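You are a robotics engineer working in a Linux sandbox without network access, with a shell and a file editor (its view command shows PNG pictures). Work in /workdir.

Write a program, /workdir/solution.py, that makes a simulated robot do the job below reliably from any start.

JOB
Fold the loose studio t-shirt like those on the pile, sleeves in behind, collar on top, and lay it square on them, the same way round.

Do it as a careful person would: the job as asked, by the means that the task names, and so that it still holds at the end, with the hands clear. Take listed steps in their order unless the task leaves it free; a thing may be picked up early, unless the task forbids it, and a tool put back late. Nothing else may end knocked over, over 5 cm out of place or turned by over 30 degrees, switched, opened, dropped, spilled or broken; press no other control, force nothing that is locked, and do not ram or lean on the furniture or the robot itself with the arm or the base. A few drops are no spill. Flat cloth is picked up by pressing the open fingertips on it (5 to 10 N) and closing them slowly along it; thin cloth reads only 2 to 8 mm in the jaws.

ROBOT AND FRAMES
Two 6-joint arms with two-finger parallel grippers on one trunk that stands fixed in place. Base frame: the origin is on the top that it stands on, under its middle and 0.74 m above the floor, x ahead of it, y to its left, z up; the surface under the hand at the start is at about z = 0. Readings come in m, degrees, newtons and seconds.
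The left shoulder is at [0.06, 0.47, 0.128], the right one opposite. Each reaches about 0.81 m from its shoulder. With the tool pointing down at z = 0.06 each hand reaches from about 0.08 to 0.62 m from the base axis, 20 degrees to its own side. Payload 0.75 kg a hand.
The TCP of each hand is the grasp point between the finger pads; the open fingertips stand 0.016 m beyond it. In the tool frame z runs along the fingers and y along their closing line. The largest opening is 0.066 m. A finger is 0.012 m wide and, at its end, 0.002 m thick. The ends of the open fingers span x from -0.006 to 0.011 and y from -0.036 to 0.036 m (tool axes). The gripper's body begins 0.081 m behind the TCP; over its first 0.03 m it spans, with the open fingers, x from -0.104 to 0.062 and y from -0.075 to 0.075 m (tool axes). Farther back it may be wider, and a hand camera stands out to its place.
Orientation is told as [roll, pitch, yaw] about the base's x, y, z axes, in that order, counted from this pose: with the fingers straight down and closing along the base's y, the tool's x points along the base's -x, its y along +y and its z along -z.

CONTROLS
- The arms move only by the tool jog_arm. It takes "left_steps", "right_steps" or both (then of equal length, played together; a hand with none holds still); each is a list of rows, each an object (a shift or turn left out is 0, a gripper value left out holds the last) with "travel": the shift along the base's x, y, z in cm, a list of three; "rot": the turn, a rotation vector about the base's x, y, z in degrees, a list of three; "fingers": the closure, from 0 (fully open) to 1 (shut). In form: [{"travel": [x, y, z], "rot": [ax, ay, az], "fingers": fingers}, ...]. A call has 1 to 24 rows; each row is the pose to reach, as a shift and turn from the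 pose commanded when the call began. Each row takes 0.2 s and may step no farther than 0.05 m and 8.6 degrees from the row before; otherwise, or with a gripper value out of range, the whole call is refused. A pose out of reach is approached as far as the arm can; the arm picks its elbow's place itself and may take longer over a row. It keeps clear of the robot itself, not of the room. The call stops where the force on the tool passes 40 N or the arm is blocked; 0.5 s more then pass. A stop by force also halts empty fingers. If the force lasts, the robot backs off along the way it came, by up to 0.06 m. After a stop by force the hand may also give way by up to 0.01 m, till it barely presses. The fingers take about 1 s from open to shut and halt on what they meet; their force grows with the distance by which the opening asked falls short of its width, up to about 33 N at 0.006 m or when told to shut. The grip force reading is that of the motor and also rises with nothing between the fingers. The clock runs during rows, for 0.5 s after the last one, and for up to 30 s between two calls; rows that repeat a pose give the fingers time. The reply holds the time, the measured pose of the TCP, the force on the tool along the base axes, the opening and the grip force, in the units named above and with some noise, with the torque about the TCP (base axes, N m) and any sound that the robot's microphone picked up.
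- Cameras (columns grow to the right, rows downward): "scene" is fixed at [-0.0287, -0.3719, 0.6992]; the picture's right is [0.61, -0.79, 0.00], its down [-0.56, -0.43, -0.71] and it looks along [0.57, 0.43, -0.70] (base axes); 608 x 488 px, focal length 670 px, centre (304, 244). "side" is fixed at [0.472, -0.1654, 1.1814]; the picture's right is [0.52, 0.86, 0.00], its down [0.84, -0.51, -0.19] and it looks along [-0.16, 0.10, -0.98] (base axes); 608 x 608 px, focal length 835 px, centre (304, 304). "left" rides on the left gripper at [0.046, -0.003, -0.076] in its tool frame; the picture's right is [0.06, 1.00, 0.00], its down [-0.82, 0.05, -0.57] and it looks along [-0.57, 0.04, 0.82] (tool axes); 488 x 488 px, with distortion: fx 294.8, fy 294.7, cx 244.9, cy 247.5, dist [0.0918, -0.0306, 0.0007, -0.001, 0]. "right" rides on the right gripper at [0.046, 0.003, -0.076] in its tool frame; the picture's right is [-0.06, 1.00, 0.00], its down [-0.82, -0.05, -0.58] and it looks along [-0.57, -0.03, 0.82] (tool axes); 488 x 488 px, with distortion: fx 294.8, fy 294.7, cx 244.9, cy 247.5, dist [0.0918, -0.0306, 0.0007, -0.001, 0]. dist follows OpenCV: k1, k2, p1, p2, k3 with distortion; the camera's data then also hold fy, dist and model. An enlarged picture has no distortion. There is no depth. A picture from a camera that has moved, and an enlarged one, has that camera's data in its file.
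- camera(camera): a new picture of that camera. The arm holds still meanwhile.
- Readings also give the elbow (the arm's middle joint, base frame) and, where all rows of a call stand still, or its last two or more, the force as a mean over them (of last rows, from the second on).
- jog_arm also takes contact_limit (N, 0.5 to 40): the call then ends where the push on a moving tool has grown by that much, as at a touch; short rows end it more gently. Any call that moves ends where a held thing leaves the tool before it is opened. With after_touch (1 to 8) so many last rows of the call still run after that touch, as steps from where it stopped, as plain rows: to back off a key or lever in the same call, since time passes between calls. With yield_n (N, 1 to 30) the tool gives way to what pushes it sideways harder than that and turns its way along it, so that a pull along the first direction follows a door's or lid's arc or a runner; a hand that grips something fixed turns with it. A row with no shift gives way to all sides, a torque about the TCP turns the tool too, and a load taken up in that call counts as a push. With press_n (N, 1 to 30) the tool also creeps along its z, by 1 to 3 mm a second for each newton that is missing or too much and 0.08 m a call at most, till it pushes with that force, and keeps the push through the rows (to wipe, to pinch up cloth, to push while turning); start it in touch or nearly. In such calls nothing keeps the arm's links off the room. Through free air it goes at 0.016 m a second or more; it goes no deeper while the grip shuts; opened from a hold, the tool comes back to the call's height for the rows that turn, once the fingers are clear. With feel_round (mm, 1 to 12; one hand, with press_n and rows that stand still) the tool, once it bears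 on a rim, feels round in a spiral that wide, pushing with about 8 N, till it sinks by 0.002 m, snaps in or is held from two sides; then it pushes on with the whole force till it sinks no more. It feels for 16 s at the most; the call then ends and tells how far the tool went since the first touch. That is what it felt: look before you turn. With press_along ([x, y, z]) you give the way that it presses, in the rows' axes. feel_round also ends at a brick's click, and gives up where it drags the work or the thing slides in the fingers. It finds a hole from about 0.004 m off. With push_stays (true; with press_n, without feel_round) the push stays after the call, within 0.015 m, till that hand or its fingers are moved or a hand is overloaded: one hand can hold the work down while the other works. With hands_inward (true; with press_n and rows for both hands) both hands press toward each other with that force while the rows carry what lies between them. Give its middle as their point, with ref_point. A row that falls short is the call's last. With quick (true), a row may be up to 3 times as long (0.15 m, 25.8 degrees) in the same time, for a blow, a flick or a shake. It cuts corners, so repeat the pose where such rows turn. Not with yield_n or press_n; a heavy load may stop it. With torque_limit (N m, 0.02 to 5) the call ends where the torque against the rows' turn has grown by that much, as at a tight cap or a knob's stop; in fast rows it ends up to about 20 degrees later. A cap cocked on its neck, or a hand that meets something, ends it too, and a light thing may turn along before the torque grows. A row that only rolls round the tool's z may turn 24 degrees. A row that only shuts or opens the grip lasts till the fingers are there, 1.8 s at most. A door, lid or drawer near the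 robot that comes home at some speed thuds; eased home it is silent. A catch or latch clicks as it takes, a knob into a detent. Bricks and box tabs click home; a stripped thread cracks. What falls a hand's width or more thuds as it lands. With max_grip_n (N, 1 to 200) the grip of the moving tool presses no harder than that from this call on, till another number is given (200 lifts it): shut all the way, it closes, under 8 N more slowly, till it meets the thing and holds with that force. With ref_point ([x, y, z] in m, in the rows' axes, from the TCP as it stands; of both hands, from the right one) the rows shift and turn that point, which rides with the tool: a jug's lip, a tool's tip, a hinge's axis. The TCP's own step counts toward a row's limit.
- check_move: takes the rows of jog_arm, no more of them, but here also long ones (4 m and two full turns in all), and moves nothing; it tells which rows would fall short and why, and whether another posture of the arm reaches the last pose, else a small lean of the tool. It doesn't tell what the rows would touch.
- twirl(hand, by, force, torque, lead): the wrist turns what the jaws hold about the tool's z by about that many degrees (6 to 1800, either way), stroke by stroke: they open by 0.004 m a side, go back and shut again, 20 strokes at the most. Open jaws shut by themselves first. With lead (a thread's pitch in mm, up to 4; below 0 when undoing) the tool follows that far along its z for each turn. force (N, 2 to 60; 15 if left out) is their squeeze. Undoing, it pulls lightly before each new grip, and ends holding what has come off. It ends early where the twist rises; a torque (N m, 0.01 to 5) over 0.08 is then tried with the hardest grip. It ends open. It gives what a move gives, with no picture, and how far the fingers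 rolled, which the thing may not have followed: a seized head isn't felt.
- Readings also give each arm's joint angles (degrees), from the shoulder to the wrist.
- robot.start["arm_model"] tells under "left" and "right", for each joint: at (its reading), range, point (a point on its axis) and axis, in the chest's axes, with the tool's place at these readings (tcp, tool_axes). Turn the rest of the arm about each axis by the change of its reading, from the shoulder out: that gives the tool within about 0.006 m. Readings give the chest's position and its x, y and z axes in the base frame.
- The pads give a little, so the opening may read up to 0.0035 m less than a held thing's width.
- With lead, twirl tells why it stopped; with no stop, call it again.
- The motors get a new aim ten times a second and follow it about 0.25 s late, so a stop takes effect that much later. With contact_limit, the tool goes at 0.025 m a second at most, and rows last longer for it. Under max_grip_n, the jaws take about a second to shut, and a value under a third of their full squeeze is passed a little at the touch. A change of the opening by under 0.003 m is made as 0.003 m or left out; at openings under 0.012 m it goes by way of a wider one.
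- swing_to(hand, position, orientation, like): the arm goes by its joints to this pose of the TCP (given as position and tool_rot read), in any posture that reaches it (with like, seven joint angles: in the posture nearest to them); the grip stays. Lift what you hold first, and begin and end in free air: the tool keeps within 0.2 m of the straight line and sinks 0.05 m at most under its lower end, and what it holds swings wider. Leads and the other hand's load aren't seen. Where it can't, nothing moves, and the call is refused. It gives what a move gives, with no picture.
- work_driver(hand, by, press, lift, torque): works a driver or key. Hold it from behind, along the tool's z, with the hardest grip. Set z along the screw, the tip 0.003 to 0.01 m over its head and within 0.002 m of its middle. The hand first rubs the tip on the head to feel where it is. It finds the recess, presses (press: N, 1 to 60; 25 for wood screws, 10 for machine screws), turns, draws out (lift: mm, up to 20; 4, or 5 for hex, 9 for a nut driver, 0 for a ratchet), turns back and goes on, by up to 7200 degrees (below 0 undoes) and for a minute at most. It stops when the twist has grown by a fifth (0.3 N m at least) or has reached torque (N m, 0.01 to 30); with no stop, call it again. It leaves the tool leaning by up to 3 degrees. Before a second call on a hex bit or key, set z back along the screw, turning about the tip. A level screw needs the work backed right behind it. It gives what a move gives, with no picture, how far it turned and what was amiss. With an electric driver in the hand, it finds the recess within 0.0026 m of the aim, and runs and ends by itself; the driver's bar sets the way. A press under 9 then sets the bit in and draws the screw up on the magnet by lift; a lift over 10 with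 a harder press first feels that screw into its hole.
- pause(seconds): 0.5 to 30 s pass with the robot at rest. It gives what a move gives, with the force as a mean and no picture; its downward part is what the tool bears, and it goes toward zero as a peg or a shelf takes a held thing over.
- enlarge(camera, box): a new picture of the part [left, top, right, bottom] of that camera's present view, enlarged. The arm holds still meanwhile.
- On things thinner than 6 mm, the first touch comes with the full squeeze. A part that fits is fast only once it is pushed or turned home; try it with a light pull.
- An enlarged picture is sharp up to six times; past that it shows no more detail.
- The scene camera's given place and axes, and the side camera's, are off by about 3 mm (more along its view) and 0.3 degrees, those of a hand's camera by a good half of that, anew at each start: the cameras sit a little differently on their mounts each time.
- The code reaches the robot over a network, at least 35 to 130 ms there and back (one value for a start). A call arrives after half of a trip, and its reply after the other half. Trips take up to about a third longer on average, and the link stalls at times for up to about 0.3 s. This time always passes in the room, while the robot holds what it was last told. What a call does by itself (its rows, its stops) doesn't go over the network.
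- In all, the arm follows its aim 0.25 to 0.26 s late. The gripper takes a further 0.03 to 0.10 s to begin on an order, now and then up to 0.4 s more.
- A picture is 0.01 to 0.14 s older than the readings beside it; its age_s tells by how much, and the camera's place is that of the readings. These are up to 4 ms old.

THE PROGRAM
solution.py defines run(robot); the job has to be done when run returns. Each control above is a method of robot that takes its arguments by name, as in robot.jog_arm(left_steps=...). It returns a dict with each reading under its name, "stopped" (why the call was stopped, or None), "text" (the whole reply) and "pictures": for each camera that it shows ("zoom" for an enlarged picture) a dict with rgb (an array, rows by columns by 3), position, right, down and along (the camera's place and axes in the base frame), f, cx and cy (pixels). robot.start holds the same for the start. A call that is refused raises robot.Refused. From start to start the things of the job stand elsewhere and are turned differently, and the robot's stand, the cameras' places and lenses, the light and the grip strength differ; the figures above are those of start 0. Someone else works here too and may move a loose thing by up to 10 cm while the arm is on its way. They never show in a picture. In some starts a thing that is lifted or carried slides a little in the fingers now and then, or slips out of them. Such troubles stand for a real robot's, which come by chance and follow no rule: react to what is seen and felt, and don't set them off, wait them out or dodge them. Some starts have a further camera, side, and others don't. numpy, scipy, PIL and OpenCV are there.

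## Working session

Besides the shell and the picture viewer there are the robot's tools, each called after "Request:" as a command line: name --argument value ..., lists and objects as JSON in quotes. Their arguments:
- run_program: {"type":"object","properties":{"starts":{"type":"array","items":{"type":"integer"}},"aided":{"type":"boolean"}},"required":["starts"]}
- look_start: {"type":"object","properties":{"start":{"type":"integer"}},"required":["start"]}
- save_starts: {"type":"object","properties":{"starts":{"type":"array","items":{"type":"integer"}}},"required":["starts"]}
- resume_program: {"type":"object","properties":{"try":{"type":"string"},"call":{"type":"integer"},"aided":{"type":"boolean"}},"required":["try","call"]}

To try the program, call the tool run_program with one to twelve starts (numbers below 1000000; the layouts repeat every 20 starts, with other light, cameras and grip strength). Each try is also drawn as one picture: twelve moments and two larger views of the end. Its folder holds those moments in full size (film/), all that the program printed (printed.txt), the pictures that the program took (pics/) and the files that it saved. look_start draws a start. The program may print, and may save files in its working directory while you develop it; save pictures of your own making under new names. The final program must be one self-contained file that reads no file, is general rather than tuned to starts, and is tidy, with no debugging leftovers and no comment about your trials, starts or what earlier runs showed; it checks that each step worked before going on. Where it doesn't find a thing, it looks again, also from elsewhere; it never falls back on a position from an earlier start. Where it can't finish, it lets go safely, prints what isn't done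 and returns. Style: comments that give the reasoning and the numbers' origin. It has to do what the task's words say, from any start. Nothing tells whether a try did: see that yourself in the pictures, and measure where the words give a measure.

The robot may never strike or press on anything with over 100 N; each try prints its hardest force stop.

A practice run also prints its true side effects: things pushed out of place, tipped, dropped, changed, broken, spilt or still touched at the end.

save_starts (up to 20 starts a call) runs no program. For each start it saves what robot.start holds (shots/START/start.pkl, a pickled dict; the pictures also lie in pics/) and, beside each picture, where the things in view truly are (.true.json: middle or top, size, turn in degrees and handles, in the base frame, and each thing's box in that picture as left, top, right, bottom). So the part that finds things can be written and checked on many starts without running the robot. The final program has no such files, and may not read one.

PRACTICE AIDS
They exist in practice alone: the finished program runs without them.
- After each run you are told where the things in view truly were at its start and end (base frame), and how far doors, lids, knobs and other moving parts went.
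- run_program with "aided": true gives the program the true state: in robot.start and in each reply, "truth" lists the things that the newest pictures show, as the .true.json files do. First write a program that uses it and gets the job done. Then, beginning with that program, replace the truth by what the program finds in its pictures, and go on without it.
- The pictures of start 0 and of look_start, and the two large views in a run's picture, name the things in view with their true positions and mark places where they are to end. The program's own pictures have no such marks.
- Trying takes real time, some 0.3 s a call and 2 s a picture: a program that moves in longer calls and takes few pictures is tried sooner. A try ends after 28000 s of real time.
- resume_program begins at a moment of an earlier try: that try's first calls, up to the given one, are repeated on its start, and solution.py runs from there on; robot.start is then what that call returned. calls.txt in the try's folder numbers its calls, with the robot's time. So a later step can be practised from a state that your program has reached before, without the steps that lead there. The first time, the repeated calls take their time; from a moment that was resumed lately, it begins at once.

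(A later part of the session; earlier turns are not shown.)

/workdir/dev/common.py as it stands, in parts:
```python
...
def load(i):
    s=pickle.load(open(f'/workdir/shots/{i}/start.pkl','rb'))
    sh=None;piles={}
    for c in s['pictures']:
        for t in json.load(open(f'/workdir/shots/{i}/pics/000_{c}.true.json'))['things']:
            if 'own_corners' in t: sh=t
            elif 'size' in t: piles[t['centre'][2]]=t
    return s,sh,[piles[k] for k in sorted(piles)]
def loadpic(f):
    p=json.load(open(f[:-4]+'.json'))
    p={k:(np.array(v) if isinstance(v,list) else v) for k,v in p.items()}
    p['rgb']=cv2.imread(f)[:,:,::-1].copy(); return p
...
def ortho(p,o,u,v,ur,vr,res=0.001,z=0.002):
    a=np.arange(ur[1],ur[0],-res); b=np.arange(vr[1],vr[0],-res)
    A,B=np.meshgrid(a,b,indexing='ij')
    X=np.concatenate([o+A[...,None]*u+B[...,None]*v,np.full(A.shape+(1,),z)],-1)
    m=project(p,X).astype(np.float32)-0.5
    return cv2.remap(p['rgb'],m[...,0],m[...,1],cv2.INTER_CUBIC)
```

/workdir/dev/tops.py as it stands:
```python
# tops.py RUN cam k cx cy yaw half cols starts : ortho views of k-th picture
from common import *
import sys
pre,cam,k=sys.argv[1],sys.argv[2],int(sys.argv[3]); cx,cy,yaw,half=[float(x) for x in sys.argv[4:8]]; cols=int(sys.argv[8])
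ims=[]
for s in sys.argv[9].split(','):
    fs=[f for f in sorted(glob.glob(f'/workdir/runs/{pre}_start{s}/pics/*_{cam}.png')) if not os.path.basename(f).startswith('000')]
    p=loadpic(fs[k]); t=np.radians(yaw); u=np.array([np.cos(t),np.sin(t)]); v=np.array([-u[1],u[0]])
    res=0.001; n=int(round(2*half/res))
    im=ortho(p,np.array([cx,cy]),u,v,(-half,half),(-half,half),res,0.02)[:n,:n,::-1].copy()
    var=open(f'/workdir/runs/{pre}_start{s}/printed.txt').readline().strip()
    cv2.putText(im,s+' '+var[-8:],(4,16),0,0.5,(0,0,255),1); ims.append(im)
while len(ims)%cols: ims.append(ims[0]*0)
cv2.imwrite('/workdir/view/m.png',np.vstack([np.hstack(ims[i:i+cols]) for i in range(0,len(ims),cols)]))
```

Request:
run_program --starts '[1,19,13,11,16,8,15,17,2,4,6,12]' --aided true

```text
start 1: the program ran to its end; ended at 93 s after 47 calls; force stops 0; side effects: none; picture: runs/013_start1/film.png
truly, at the start (base frame, m): blue studio t-shirt middle [0.427, -0.1, 0.002], its own corners (two of the hem, then the upper outer ends) [[0.212, 0.036, 0.002], [0.233, -0.264, 0.003], [0.544, -0.322, 0.003], [0.512, 0.137, 0.003]], the middle of its top edge [0.607, -0.087, 0.002], 100% lying open; folded blue t-shirt middle [0.249, 0.219, 0.03], turned -107.0 degrees; folded blue t-shirt middle [0.249, 0.21, 0.01], turned -110.0 degrees
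truly, at the end (base frame, m): blue studio t-shirt middle [0.24, 0.162, 0.041], its own corners (two of the hem, then the upper outer ends) [[0.34, 0.103, 0.002], [0.24, 0.041, 0.01], [0.279, 0.085, 0.015], [0.278, 0.194, 0.063]], the middle of its top edge [0.289, 0.165, 0.042], 31% lying open; folded blue t-shirt middle [0.252, 0.235, 0.03], turned -108.0 degrees; folded blue t-shirt middle [0.251, 0.219, 0.01], turned -110.0 degrees
au
strip W 0.159 L 0.396 top 0.023 0.0048 0.0044
packet W 0.169 L 0.183 top 0.051 mid 0.020 0.007 0.0073
patted W 0.179 L 0.186 top 0.038 mid 0.015
placed W 0.169 L 0.217 top 0.083 du 0.027 dv -0.061 dth 35 pile moved 0.016 0.0077

start 19: the program ran to its end; ended at 97 s after 47 calls; force stops 0; side effects: none; picture: runs/013_start19/film.png
truly, at the start (base frame, m): blue studio t-shirt middle [0.433, -0.141, 0.002], its own corners (two of the hem, then the upper outer ends) [[0.216, -0.007, 0.002], [0.241, -0.307, 0.002], [0.552, -0.362, 0.003], [0.515, 0.097, 0.003]], the middle of its top edge [0.612, -0.126, 0.002], 100% lying open; folded blue t-shirt middle [0.299, 0.262, 0.03], turned -84.0 degrees; folded blue t-shirt middle [0.306, 0.259, 0.01], turned -87.0 degrees
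truly, at the end (base frame, m): blue studio t-shirt middle [0.296, 0.247, 0.059], its own corners (two of the hem, then the upper outer ends) [[0.307, 0.352, 0.046], [0.358, 0.252, 0.048], [0.329, 0.277, 0.053], [0.341, 0.275, 0.06]], the middle of its top edge [0.384, 0.246, 0.042], 25% lying open; folded blue t-shirt middle [0.299, 0.262, 0.03], turned -84.0 degrees; folded blue t-shirt middle [0.306, 0.259, 0.01], turned -87.0 degrees
bu
strip W 0.153 L 0.383 top 0.023 0.0052 0.0029
NOTE 59.5 None ['right hand out of reach, approached as far as the arm can: row 5 (row 5: joint 6 at its end (1 is at the shoulder); short by 0.011 m and 7.0 degrees
packet W 0.202 L 0.152 top 0.061 mid 0.019 0.0068 0.0065
patted W 0.203 L 0.163 top 0.045 mid 0.014
placed W 0.194 L 0.180 top 0.092 du -0.003 dv -0.021 dth -40 pile moved 0.000 0.0103

start 13: the program ran to its end; ended at 91 s after 48 calls; force stops 0; side effects: none; picture: runs/013_start13/film.png
truly, at the start (base frame, m): blue studio t-shirt middle [0.398, -0.153, 0.002], its own corners (two of the hem, then the upper outer ends) [[0.187, -0.01, 0.002], [0.199, -0.311, 0.002], [0.507, -0.379, 0.003], [0.49, 0.081, 0.003]], the middle of its top edge [0.578, -0.146, 0.002], 100% lying open; folded blue t-shirt middle [0.223, 0.242, 0.03], turned -113.0 degrees; folded blue t-shirt middle [0.222, 0.233, 0.01], turned -116.0 degrees
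truly, at the end (base frame, m): blue studio t-shirt middle [0.208, 0.226, 0.053], its own corners (two of the hem, then the upper outer ends) [[0.278, 0.227, 0.047], [0.226, 0.138, 0.002], [0.264, 0.203, 0.048], [0.242, 0.205, 0.062]], the middle of its top edge [0.287, 0.196, 0.042], 25% lying open; folded blue t-shirt middle [0.235, 0.268, 0.03], turned -118.0 degrees; folded blue t-shirt middle [0.226, 0.247, 0.01], turned -118.0 degrees
cu
strip W 0.152 L 0.398 top 0.024 0.0048 0.004
NOTE 51.4 None ["right hand out of reach, approached as far as the arm can: row 8 (row 8: the arm can't take that pose from this posture; short by 0.013 m and 2.0 de
NOTE 53.4 None ["right hand out of reach, approached as far as the arm can: row 1 (row 1: the arm can't take that pose from this posture; short by 0.022 m and 1.0 de
packet W 0.170 L 0.194 top 0.051 mid 0.020 0.0066 0.006
patted W 0.170 L 0.192 top 0.043 mid 0.015
placed W 0.161 L 0.160 top 0.091 du -0.008 dv -0.024 dth -12 pile moved 0.029 0.0084

start 11: the program ran to its end; ended at 91 s after 48 calls; force stops 0; side effects: none; picture: runs/013_start11/film.png
truly, at the start (base frame, m): blue studio t-shirt middle [0.427, -0.15, 0.002], its own corners (two of the hem, then the upper outer ends) [[0.212, -0.014, 0.002], [0.233, -0.314, 0.003], [0.544, -0.372, 0.003], [0.512, 0.087, 0.003]], the middle of its top edge [0.607, -0.137, 0.002], 100% lying open; folded blue t-shirt middle [0.325, 0.23, 0.03], turned -65.0 degrees; folded blue t-shirt middle [0.332, 0.229, 0.01], turned -67.0 degrees
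truly, at the end (base frame, m): blue studio t-shirt middle [0.323, 0.189, 0.049], its own corners (two of the hem, then the upper outer ends) [[0.393, 0.141, 0.017], [0.293, 0.023, 0.007], [0.349, 0.105, 0.008], [0.346, 0.25, 0.048]], the middle of its top edge [0.385, 0.232, 0.042], 28% lying open; folded blue t-shirt middle [0.319, 0.255, 0.03], turned -70.0 degrees; folded blue t-shirt middle [0.327, 0.245, 0.01], turned -71.0 degrees
du
strip W 0.161 L 0.393 top 0.024 0.0054 0.0029
packet W 0.163 L 0.189 top 0.058 mid 0.020 0.0075 0.0061
patted W 0.162 L 0.197 top 0.040 mid 0.016
placed W 0.296 L 0.085 top 0.101 du -0.041 dv -0.045 dth -28 pile moved 0.026 0.0075

start 16: the program ran to its end; ended at 100 s after 47 calls; force stops 0; side effects: none; picture: runs/013_start16/film.png
truly, at the start (base frame, m): blue studio t-shirt middle [0.35, -0.132, 0.002], its own corners (two of the hem, then the upper outer ends) [[0.133, 0.002, 0.002], [0.158, -0.298, 0.002], [0.469, -0.353, 0.003], [0.432, 0.106, 0.003]], the middle of its top edge [0.529, -0.117, 0.002], 100% lying open; folded blue t-shirt middle [0.325, 0.286, 0.03], turned -68.0 degrees; folded blue t-shirt middle [0.332, 0.287, 0.01], turned -70.0 degrees
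truly, at the end (base frame, m): blue studio t-shirt middle [0.33, 0.269, 0.054], its own corners (two of the hem, then the upper outer ends) [[0.337, 0.284, 0.044], [0.402, 0.193, 0.013], [0.375, 0.273, 0.06], [0.381, 0.292, 0.053]], the middle of its top edge [0.388, 0.252, 0.042], 24% lying open; folded blue t-shirt middle [0.315, 0.313, 0.03], turned -69.0 degrees; folded blue t-shirt middle [0.328, 0.297, 0.01], turned -71.0 degrees
eu
strip W 0.153 L 0.394 top 0.024 0.0036 0.0048
packet W 0.156 L 0.233 top 0.060 mid 0.016 0.0072 0.0062
patted W 0.176 L 0.216 top 0.037 mid 0.013
placed W 0.140 L 0.226 top 0.092 du 0.008 dv -0.040 dth -40 pile moved 0.029 0.0086

start 8: the program ran to its end; ended at 100 s after 48 calls; force stops 0; side effects: none; picture: runs/013_start8/film.png
truly, at the start (base frame, m): blue studio t-shirt middle [0.369, -0.095, 0.002], its own corners (two of the hem, then the upper outer ends) [[0.148, 0.03, 0.002], [0.183, -0.269, 0.002], [0.496, -0.312, 0.003], [0.442, 0.145, 0.003]], the middle of its top edge [0.548, -0.074, 0.002], 100% lying open; folded blue t-shirt middle [0.274, 0.321, 0.03], turned -95.0 degrees; folded blue t-shirt middle [0.279, 0.314, 0.01], turned -97.0 degrees
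truly, at the end (base frame, m): blue studio t-shirt middle [0.276, 0.271, 0.051], its own corners (two of the hem, then the upper outer ends) [[0.269, 0.295, 0.042], [0.319, 0.236, 0.033], [0.308, 0.275, 0.048], [0.323, 0.297, 0.047]], the middle of its top edge [0.318, 0.262, 0.042], 23% lying open; folded blue t-shirt middle [0.276, 0.333, 0.03], turned -97.0 degrees; folded blue t-shirt middle [0.279, 0.32, 0.01], turned -98.0 degrees
fu
strip W 0.154 L 0.385 top 0.022 0.0054 0.0029
NOTE 53.0 None ["right hand out of reach, approached as far as the arm can: row 8 (row 8: the arm can't take that pose from this posture; short by 0.018 m and 3.0 de
NOTE 55.1 None ["left hand out of reach, approached as far as the arm can: row 1 (row 1: the arm can't take that pose from this posture; short by 0.016 m and 2.0 deg
NOTE 57.6 None ["right hand out of reach, approached as far as the arm can: row 6 (row 6: the arm can't take that pose from this posture; short by 0.007 m and 7.0 de
packet W 0.185 L 0.191 top 0.049 mid 0.017 0.007 0.0077
patted W 0.196 L 0.195 top 0.032 mid 0.013
placed W 0.196 L 0.192 top 0.098 du 0.007 dv -0.048 dth -33 pile moved 0.012 0.007

start 15: the program ran to its end; ended at 92 s after 47 calls; force stops 0; side effects: none; picture: runs/013_start15/film.png
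truly, at the start (base frame, m): blue studio t-shirt middle [0.349, -0.095, 0.002], its own corners (two of the hem, then the upper outer ends) [[0.143, 0.054, 0.002], [0.145, -0.247, 0.002], [0.452, -0.324, 0.003], [0.448, 0.136, 0.003]], the middle of its top edge [0.529, -0.093, 0.002], 100% lying open; folded blue t-shirt middle [0.355, 0.353, 0.03], turned -117.0 degrees; folded blue t-shirt middle [0.352, 0.344, 0.01], turned -119.0 degrees
truly, at the end (base frame, m): blue studio t-shirt middle [0.341, 0.351, 0.052], its own corners (two of the hem, then the upper outer ends) [[0.42, 0.396, 0.046], [0.359, 0.285, 0.044], [0.374, 0.336, 0.045], [0.411, 0.36, 0.042]], the middle of its top edge [0.437, 0.289, 0.041], 32% lying open; folded blue t-shirt middle [0.37, 0.379, 0.03], turned -121.0 degrees; folded blue t-shirt middle [0.358, 0.358, 0.01], turned -122.0 degrees
av
strip W 0.150 L 0.386 top 0.024 0.0044 0.0033
packet W 0.157 L 0.207 top 0.061 mid 0.020 0.0068 0.0064
patted W 0.171 L 0.197 top 0.049 mid 0.015
placed W 0.170 L 0.188 top 0.084 du -0.006 dv -0.005 dth 4 pile moved 0.030 0.0048

start 17: the program ran to its end; ended at 90 s after 47 calls; force stops 0; side effects: none; picture: runs/013_start17/film.png
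truly, at the start (base frame, m): blue studio t-shirt middle [0.423, -0.089, 0.002], its own corners (two of the hem, then the upper outer ends) [[0.201, 0.035, 0.002], [0.237, -0.263, 0.002], [0.551, -0.306, 0.003], [0.495, 0.151, 0.003]], the middle of its top edge [0.602, -0.068, 0.002], 100% lying open; folded blue t-shirt middle [0.307, 0.305, 0.03], turned -94.0 degrees; folded blue t-shirt middle [0.312, 0.298, 0.01], turned -96.0 degrees
truly, at the end (base frame, m): blue studio t-shirt middle [0.286, 0.316, 0.058], its own corners (two of the hem, then the upper outer ends) [[0.344, 0.376, 0.059], [0.345, 0.267, 0.045], [0.29, 0.358, 0.045], [0.332, 0.273, 0.057]], the middle of its top edge [0.389, 0.286, 0.042], 26% lying open; folded blue t-shirt middle [0.307, 0.312, 0.03], turned -95.0 degrees; folded blue t-shirt middle [0.312, 0.3, 0.01], turned -97.0 degrees
bv
strip W 0.150 L 0.397 top 0.024 0.0048 0.0046
NOTE 51.9 None ["right hand out of reach, approached as far as the arm can: row 8 (row 8: the arm can't take that pose from this posture; short by 0.006 m and 1.0 de
NOTE 54.3 None ["right hand out of reach, approached as far as the arm can: row 1 (row 1: the arm can't take that pose from this posture; short by 0.038 m and 5.0 de
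packet W 0.146 L 0.193 top 0.079 mid 0.023 0.0074 0.007
patted W 0.147 L 0.200 top 0.048 mid 0.016
placed W 0.157 L 0.184 top 0.096 du -0.005 dv 0.010 dth 4 pile moved 0.007 0.0077

start 2: the program ran to its end; ended at 89 s after 48 calls; force stops 0; side effects: none; picture: runs/013_start2/film.png
truly, at the start (base frame, m): blue studio t-shirt middle [0.302, -0.11, 0.002], its own corners (two of the hem, then the upper outer ends) [[0.106, 0.053, 0.002], [0.088, -0.248, 0.002], [0.388, -0.346, 0.003], [0.417, 0.113, 0.003]], the middle of its top edge [0.482, -0.121, 0.002], 100% lying open; folded blue t-shirt middle [0.308, 0.332, 0.03], turned -111.0 degrees; folded blue t-shirt middle [0.307, 0.323, 0.01], turned -113.0 degrees
truly, at the end (base frame, m): blue studio t-shirt middle [0.303, 0.328, 0.051], its own corners (two of the hem, then the upper outer ends) [[0.393, 0.392, 0.047], [0.358, 0.274, 0.047], [0.361, 0.337, 0.046], [0.373, 0.318, 0.046]], the middle of its top edge [0.403, 0.286, 0.035], 32% lying open; folded blue t-shirt middle [0.314, 0.348, 0.03], turned -112.0 degrees; folded blue t-shirt middle [0.309, 0.329, 0.01], turned -114.0 degrees
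cv
strip W 0.157 L 0.380 top 0.022 0.0035 0.0045
NOTE 46.1 None ["right hand out of reach, approached as far as the arm can: row 8 (row 8: the arm can't take that pose from this posture; short by 0.006 m and 1.0 de
NOTE 47.9 None ["right hand out of reach, approached as far as the arm can: row 1 (row 1: the arm can't take that pose from this posture; short by 0.025 m and 1.0 de
packet W 0.185 L 0.194 top 0.050 mid 0.014 0.0073 0.0077
patted W 0.185 L 0.200 top 0.038 mid 0.011
placed W 0.194 L 0.195 top 0.078 du -0.002 dv -0.006 dth -0 pile moved 0.017 0.0065

start 4: the program ran to its end; ended at 95 s after 48 calls; force stops 0; side effects: none; picture: runs/013_start4/film.png
truly, at the start (base frame, m): blue studio t-shirt middle [0.379, -0.144, 0.002], its own corners (two of the hem, then the upper outer ends) [[0.163, -0.008, 0.002], [0.185, -0.309, 0.002], [0.496, -0.366, 0.003], [0.463, 0.093, 0.003]], the middle of its top edge [0.558, -0.13, 0.002], 100% lying open; folded blue t-shirt middle [0.168, 0.162, 0.03], turned -70.0 degrees; folded blue t-shirt middle [0.175, 0.161, 0.01], turned -73.0 degrees
truly, at the end (base frame, m): blue studio t-shirt middle [0.161, 0.157, 0.054], its own corners (two of the hem, then the upper outer ends) [[0.206, 0.248, 0.049], [0.255, 0.122, 0.046], [0.183, 0.185, 0.046], [0.223, 0.165, 0.046]], the middle of its top edge [0.261, 0.185, 0.042], 29% lying open; folded blue t-shirt middle [0.161, 0.184, 0.03], turned -73.0 degrees; folded blue t-shirt middle [0.172, 0.171, 0.01], turned -74.0 degrees
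dv
strip W 0.168 L 0.381 top 0.025 0.0032 0.004
packet W 0.175 L 0.168 top 0.054 mid 0.018 0.0076 0.0061
patted W 0.174 L 0.177 top 0.037 mid 0.014
placed W 0.180 L 0.183 top 0.085 du -0.003 dv 0.001 dth 7 pile moved 0.023 0.0065

start 6: the program ran to its end; ended at 98 s after 47 calls; force stops 0; side effects: none; picture: runs/013_start6/film.png
truly, at the start (base frame, m): blue studio t-shirt middle [0.32, -0.099, 0.002], its own corners (two of the hem, then the upper outer ends) [[0.107, 0.04, 0.002], [0.124, -0.261, 0.003], [0.434, -0.323, 0.003], [0.407, 0.137, 0.003]], the middle of its top edge [0.5, -0.088, 0.002], 100% lying open; folded blue t-shirt middle [0.148, 0.265, 0.03], turned -81.0 degrees; folded blue t-shirt middle [0.155, 0.263, 0.01], turned -84.0 degrees
truly, at the end (base frame, m): blue studio t-shirt middle [0.152, 0.255, 0.05], its own corners (two of the hem, then the upper outer ends) [[0.2, 0.322, 0.046], [0.226, 0.195, 0.033], [0.233, 0.211, 0.045], [0.203, 0.313, 0.046]], the middle of its top edge [0.254, 0.268, 0.03], 33% lying open; folded blue t-shirt middle [0.144, 0.286, 0.03], turned -83.0 degrees; folded blue t-shirt middle [0.154, 0.268, 0.01], turned -84.0 degrees
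ev
strip W 0.168 L 0.396 top 0.024 0.0048 0.0037
NOTE 40.4 stopped in row 4 (right hand): the held thing left the tool; the commanded pose is now the measured one []
packet W 0.198 L 0.181 top 0.051 mid 0.015 0.0061 0.0065
patted W 0.205 L 0.184 top 0.040 mid 0.012
NOTE 97.6 None ['left hand out of reach, approached as far as the arm can: row 15 (row 15: joint 6 at its end (1 is at the shoulder); short by 0.007 m and 5.0 degree
placed W 0.200 L 0.178 top 0.083 du -0.001 dv -0.014 dth 3 pile moved 0.021 0.0071

start 12: the program ran to its end; ended at 94 s after 48 calls; force stops 0; side effects: none; picture: runs/013_start12/film.png
truly, at the start (base frame, m): blue studio t-shirt middle [0.37, -0.194, 0.002], its own corners (two of the hem, then the upper outer ends) [[0.149, -0.068, 0.002], [0.183, -0.368, 0.002], [0.496, -0.411, 0.003], [0.444, 0.046, 0.003]], the middle of its top edge [0.549, -0.174, 0.002], 100% lying open; folded blue t-shirt middle [0.264, 0.213, 0.03], turned -59.0 degrees; folded blue t-shirt middle [0.271, 0.21, 0.01], turned -62.0 degrees
truly, at the end (base frame, m): blue studio t-shirt middle [0.278, 0.191, 0.045], its own corners (two of the hem, then the upper outer ends) [[0.259, 0.317, 0.047], [0.356, 0.185, 0.03], [0.302, 0.233, 0.047], [0.322, 0.249, 0.042]], the middle of its top edge [0.369, 0.217, 0.029], 30% lying open; folded blue t-shirt middle [0.251, 0.242, 0.03], turned -63.0 degrees; folded blue t-shirt middle [0.264, 0.224, 0.01], turned -63.0 degrees
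fv
NOTE 21.9 None ["left hand out of reach, approached as far as the arm can: row 1 (row 1: the arm would meet the robot's body; short by 0.009 m and 0.0 degrees)"]
strip W 0.158 L 0.394 top 0.026 0.004 0.0048
NOTE 50.1 None ['right hand out of reach, approached as far as the arm can: row 10 (row 10: joint 6 at its end (1 is at the shoulder); short by 0.014 m and 0.0 degre
NOTE 52.0 None ['right hand out of reach, approached as far as the arm can: row 1 (row 1: joint 6 at its end (1 is at the shoulder); short by 0.016 m and 1.0 degrees
packet W 0.182 L 0.180 top 0.063 mid 0.019 0.0048 0.0076
patted W 0.212 L 0.192 top 0.036 mid 0.012
placed W 0.202 L 0.201 top 0.079 du 0.005 dv -0.024 dth 9 pile moved 0.032 0.0046
```

```bash
cd /workdir; cat > dev/cmp.py <<'EOF'
# cmp.py RUN starts half cam:k:where ... ; rows = specs, columns = starts ; where = x,y,z or P (pile)
from common import *
import sys
pre=sys.argv[1]; starts=sys.argv[2].split(','); half=float(sys.argv[3]); per=6
blocks=[]
for b0 in range(0,len(starts),per):
  for sp in sys.argv[4:]:
    cam,k,where=sp.split(':'); row=[]
    for s in starts[b0:b0+per]:
        n=300; im=np.zeros((n,n,3),np.uint8)
        try:
            fs=[f for f in sorted(glob.glob(f'/workdir/runs/{pre}_start{s}/pics/*_{cam}.png')) if not os.path.basename(f).startswith('000')]
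            p=loadpic(fs[int(k)]); yaw=0
            if where=='P':
                pl=load(int(s)%20)[2][-1]; c=np.array(pl['centre'][:2]); z=0.055; yaw=(pl['yaw']+180)%180-90
            elif where!='R': c=np.array([float(x) for x in where.split(',')]); z=c[2]; c=c[:2]
            if where=='R': im=cv2.resize(p['rgb'][:,:,::-1],(n,n),interpolation=cv2.INTER_AREA)
            else:
                t=np.radians(yaw); u=np.array([np.cos(t),np.sin(t)]); v=np.array([-u[1],u[0]])
                im=ortho(p,c,u,v,(-half,half),(-half,half),2*half/n,z)[:n,:n,::-1].copy()
            im=np.clip(im*(190/np.percentile(im,90)),0,255).astype(np.uint8)
            var=open(f'/workdir/runs/{pre}_start{s}/printed.txt').readline().strip()
            cv2.putText(im,s+' '+var[-8:],(4,16),0,0.5,(0,0,255),1)
        except IndexError: pass
        row.append(im)
    while len(row)<per: row.append(row[0]*0)
    blocks.append(np.hstack(row))
cv2.imwrite('/workdir/view/m.png',np.vstack(blocks))
EOF
python3 dev/cmp.py 013 1,19,13,11,16,8,15,17,2,4,6,12 0.15 right:1:0.31,-0.05,0.02 right:2:0.31,-0.05,0.02 left:0:P
```

```text
(no output)
```

View /workdir/view/m.png

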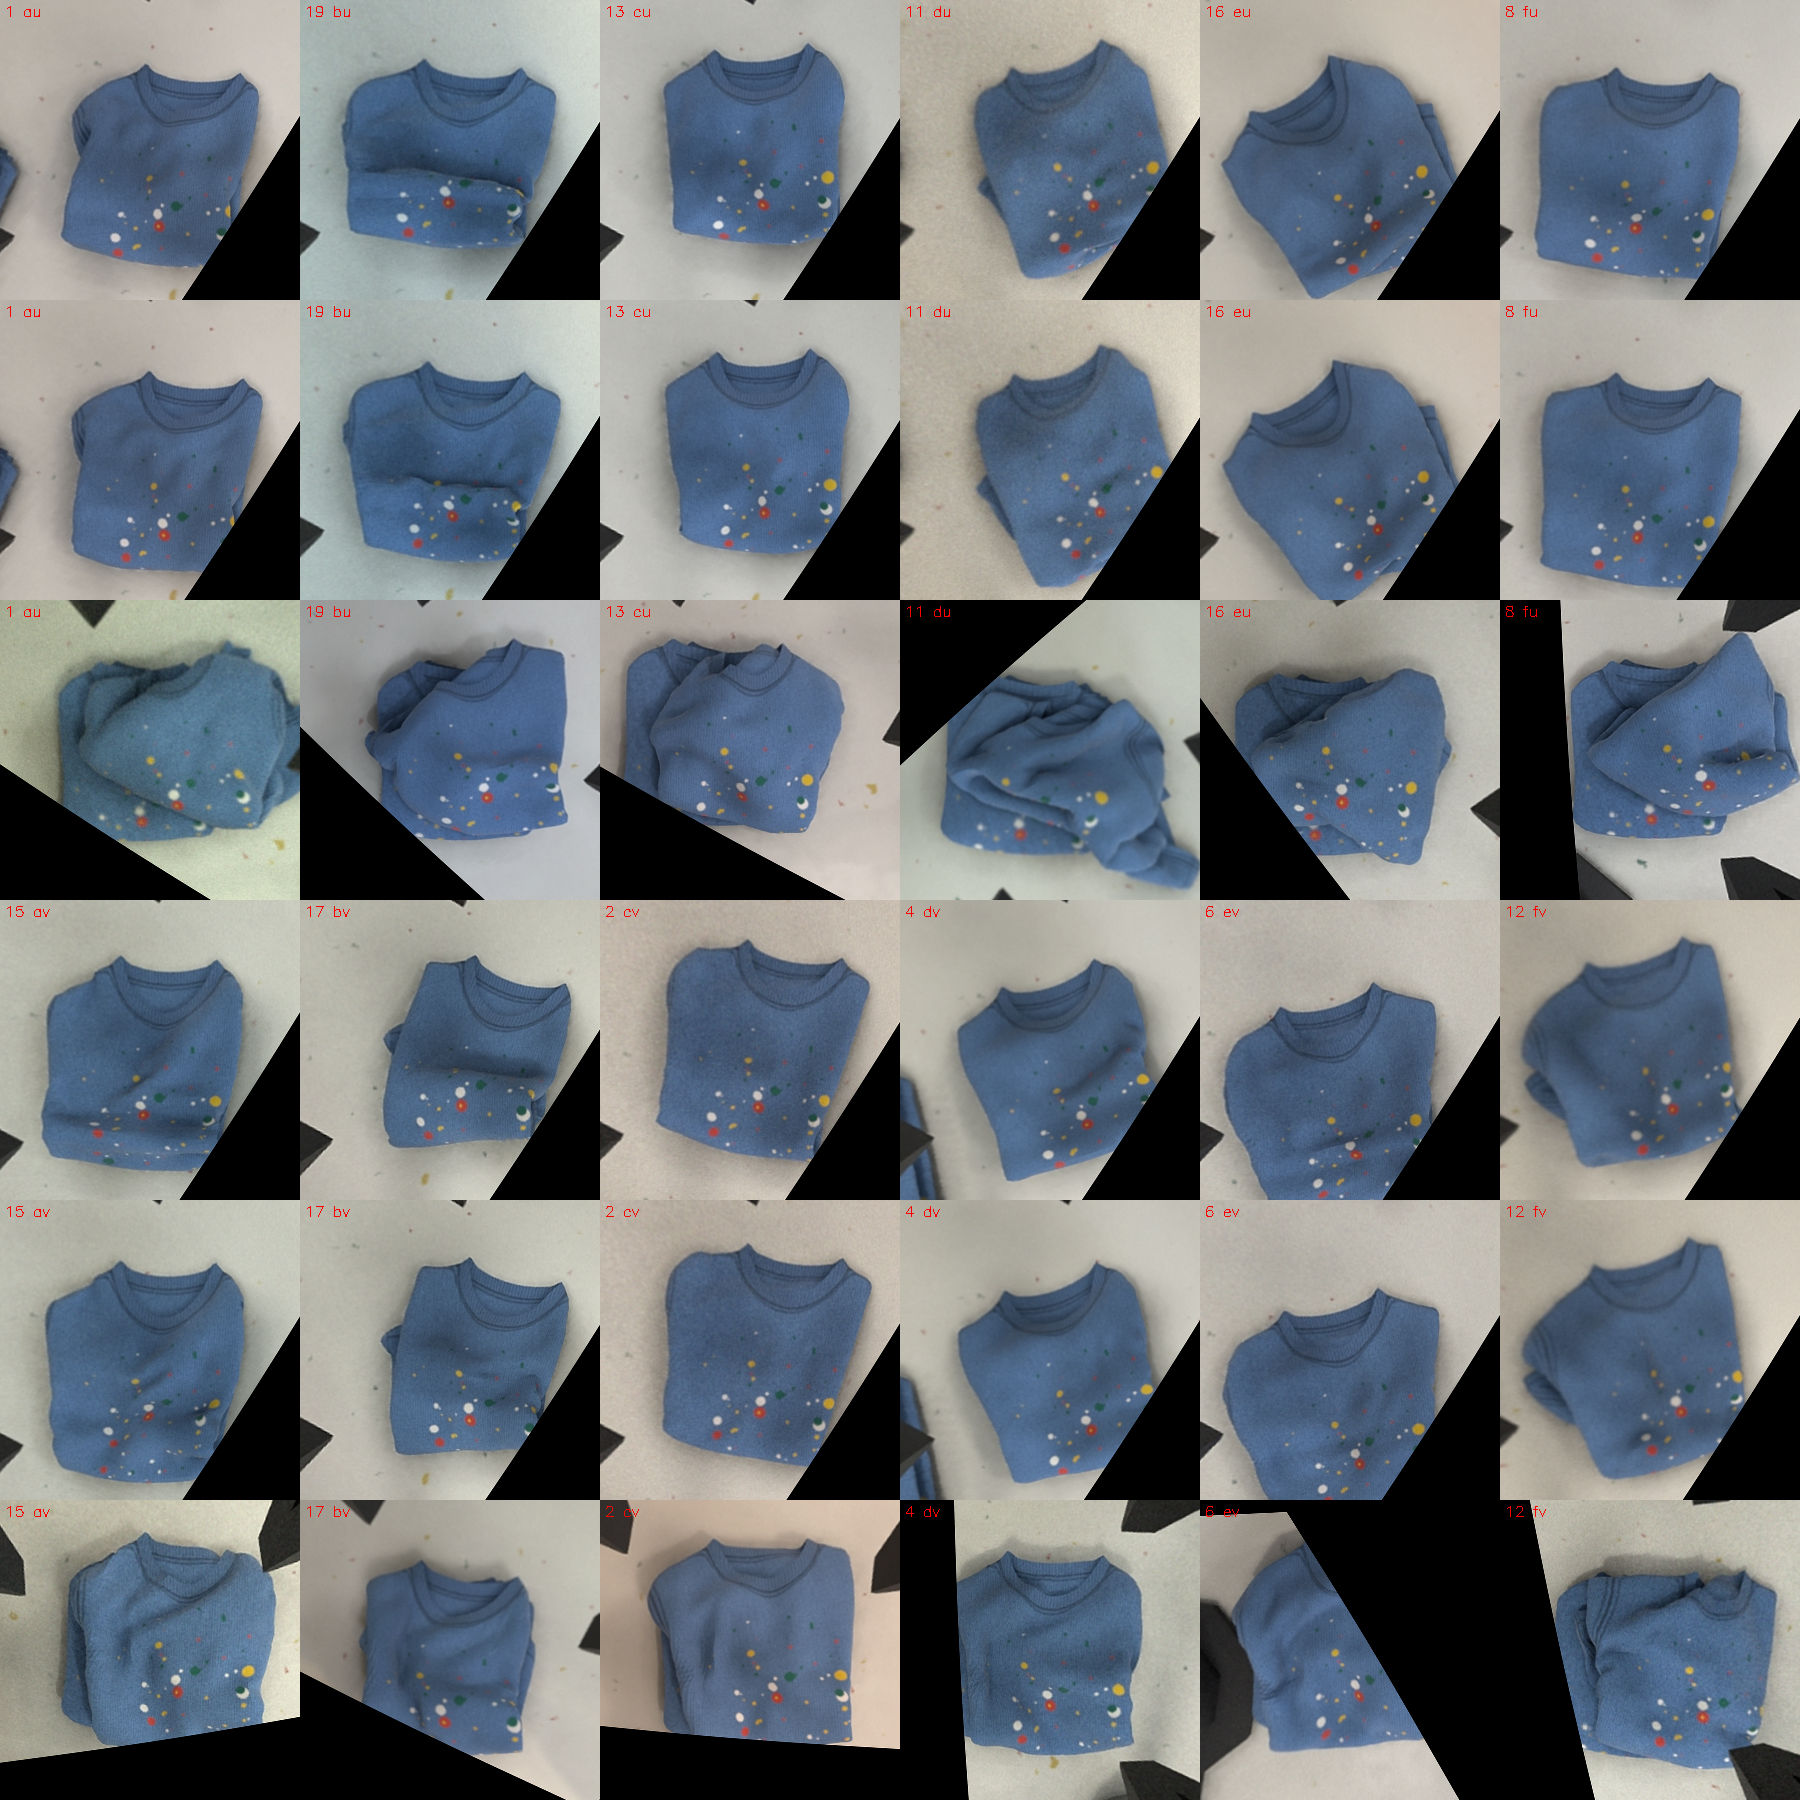

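```bash
cd /workdir; for s in 1 19 13 11 16 8 15 17 2 4 6 12; do echo -n "$s "; grep -h "^strip top" runs/013_start$s/log.txt | cut -c7-; done; python3 dev/tops.py 013 right 0 0.32 -0.09 0 0.22 6 1,19,13,11,16,8,15,17,2,4,6,12; python3 -c "
import cv2,numpy as np
im=cv2.imread('view/m.png'); im=np.hstack([im[:,k*440+90:k*440+350] for k in range(6)]); cv2.imwrite('view/m.png',np.clip(im*1.3,0,255).astype(np.uint8))"; sed -n 4,14p runs/013_start8/log.txt
```

```text
1 top 0.023 mid 0.007 box (173 86) (-192 89) (-192 -70) (203 -45) own (-190 45) (-191 10) (100 92) (113 -31) neck (187 4)
19 top 0.023 mid 0.007 box (174 81) (-190 89) (-195 -61) (188 -72) own (-191 45) (-188 15) (108 80) (108 -41) neck (187 -7)
13 top 0.024 mid 0.008 box (178 80) (-190 89) (-195 -63) (203 -51) own (-190 42) (-193 9) (79 88) (118 -31) neck (187 -2)
11 top 0.024 mid 0.008 box (179 84) (-186 74) (-185 -87) (207 -49) own (-183 21) (-185 -30) (102 64) (120 -44) neck (193 2)
16 top 0.024 mid 0.007 box (181 71) (-195 76) (-198 -77) (196 -53) own (-191 20) (-194 -20) (82 60) (118 -39) neck (184 -3)
8 top 0.022 mid 0.007 box (172 85) (-194 90) (-193 -64) (189 -61) own (-193 46) (-188 16) (102 84) (109 -24) neck (184 3)
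15 top 0.024 mid 0.007 box (180 76) (-194 88) (-195 -62) (187 -63) own (-191 43) (-188 13) (95 81) (111 -26) neck (186 2)
17 top 0.024 mid 0.007 box (176 84) (-188 80) (-193 -70) (204 -54) own (-183 30) (-193 -3) (89 87) (119 -47) neck (188 -4)
2 top 0.022 mid 0.007 box (179 91) (-187 86) (-188 -61) (192 -66) own (-185 41) (-183 15) (111 85) (113 -38) neck (191 1)
4 top 0.025 mid 0.007 box (177 80) (-187 93) (-192 -75) (189 -65) own (-189 56) (-191 -7) (96 79) (108 -48) neck (188 1)
6 top 0.024 mid 0.007 box (172 87) (-193 89) (-198 -79) (198 -58) own (-190 46) (-199 -11) (78 83) (113 -36) neck (184 -8)
12 top 0.026 mid 0.007 box (174 79) (-190 74) (-187 -84) (206 -60) own (-190 40) (-188 -8) (100 82) (110 -43) neck (189 -11)
t=2.8 left [174. -32.  43.] err=[ 2. -1.  1.] w=0.0358 right [511.  13.  41.] err=[ 1.  3. -1.] w=0.0358
t=3.6 left [171. -31.  13.] err=[-0. -0. -1.] w=0.0358 right [511.  11.  15.] err=[-0.  1.  1.] w=0.0358
g1 {'left': 0.0054, 'right': 0.0029}
t=16.0 left [138.  10. 334.] err=[-0.  1. -3.] w=0.0035 right [484.   6. 326.] err=[ -2.  -2. -10.] w=0.0029
t=19.1 left [ 141. -209.  123.] err=[ 3.  1. -4.] w=0.0035 right [ 485. -191.  148.] err=[-0. -1.  1.] w=0.0029
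t=21.9 left [138. -45.  37.] err=[-1. -3.  3.] w=0.0035 right [484. -38.  42.] err=[-2. -1.  0.] w=0.0029
t=22.9 left [137. -17.  16.] err=[-1. -0.  0.] w=0.0035 right [486. -16.  17.] err=[0. 1. 1.] w=0.0029
t=25.9 left [137.  15. 111.] err=[-1.  2. -1.] w=0.0304 right [489.  -3. 123.] err=[ 4. -1. 11.] w=0.0298
t=28.0 left [317. 240. 223.] err=[-3. -0.  3.] w=0.0659
view right [ 0.2574 -0.1814  0.3655] (0, 10) 21.0
t=30.5 right [ 256. -183.  353.] err=[ -1.  -2. -12.] w=0.0659
```

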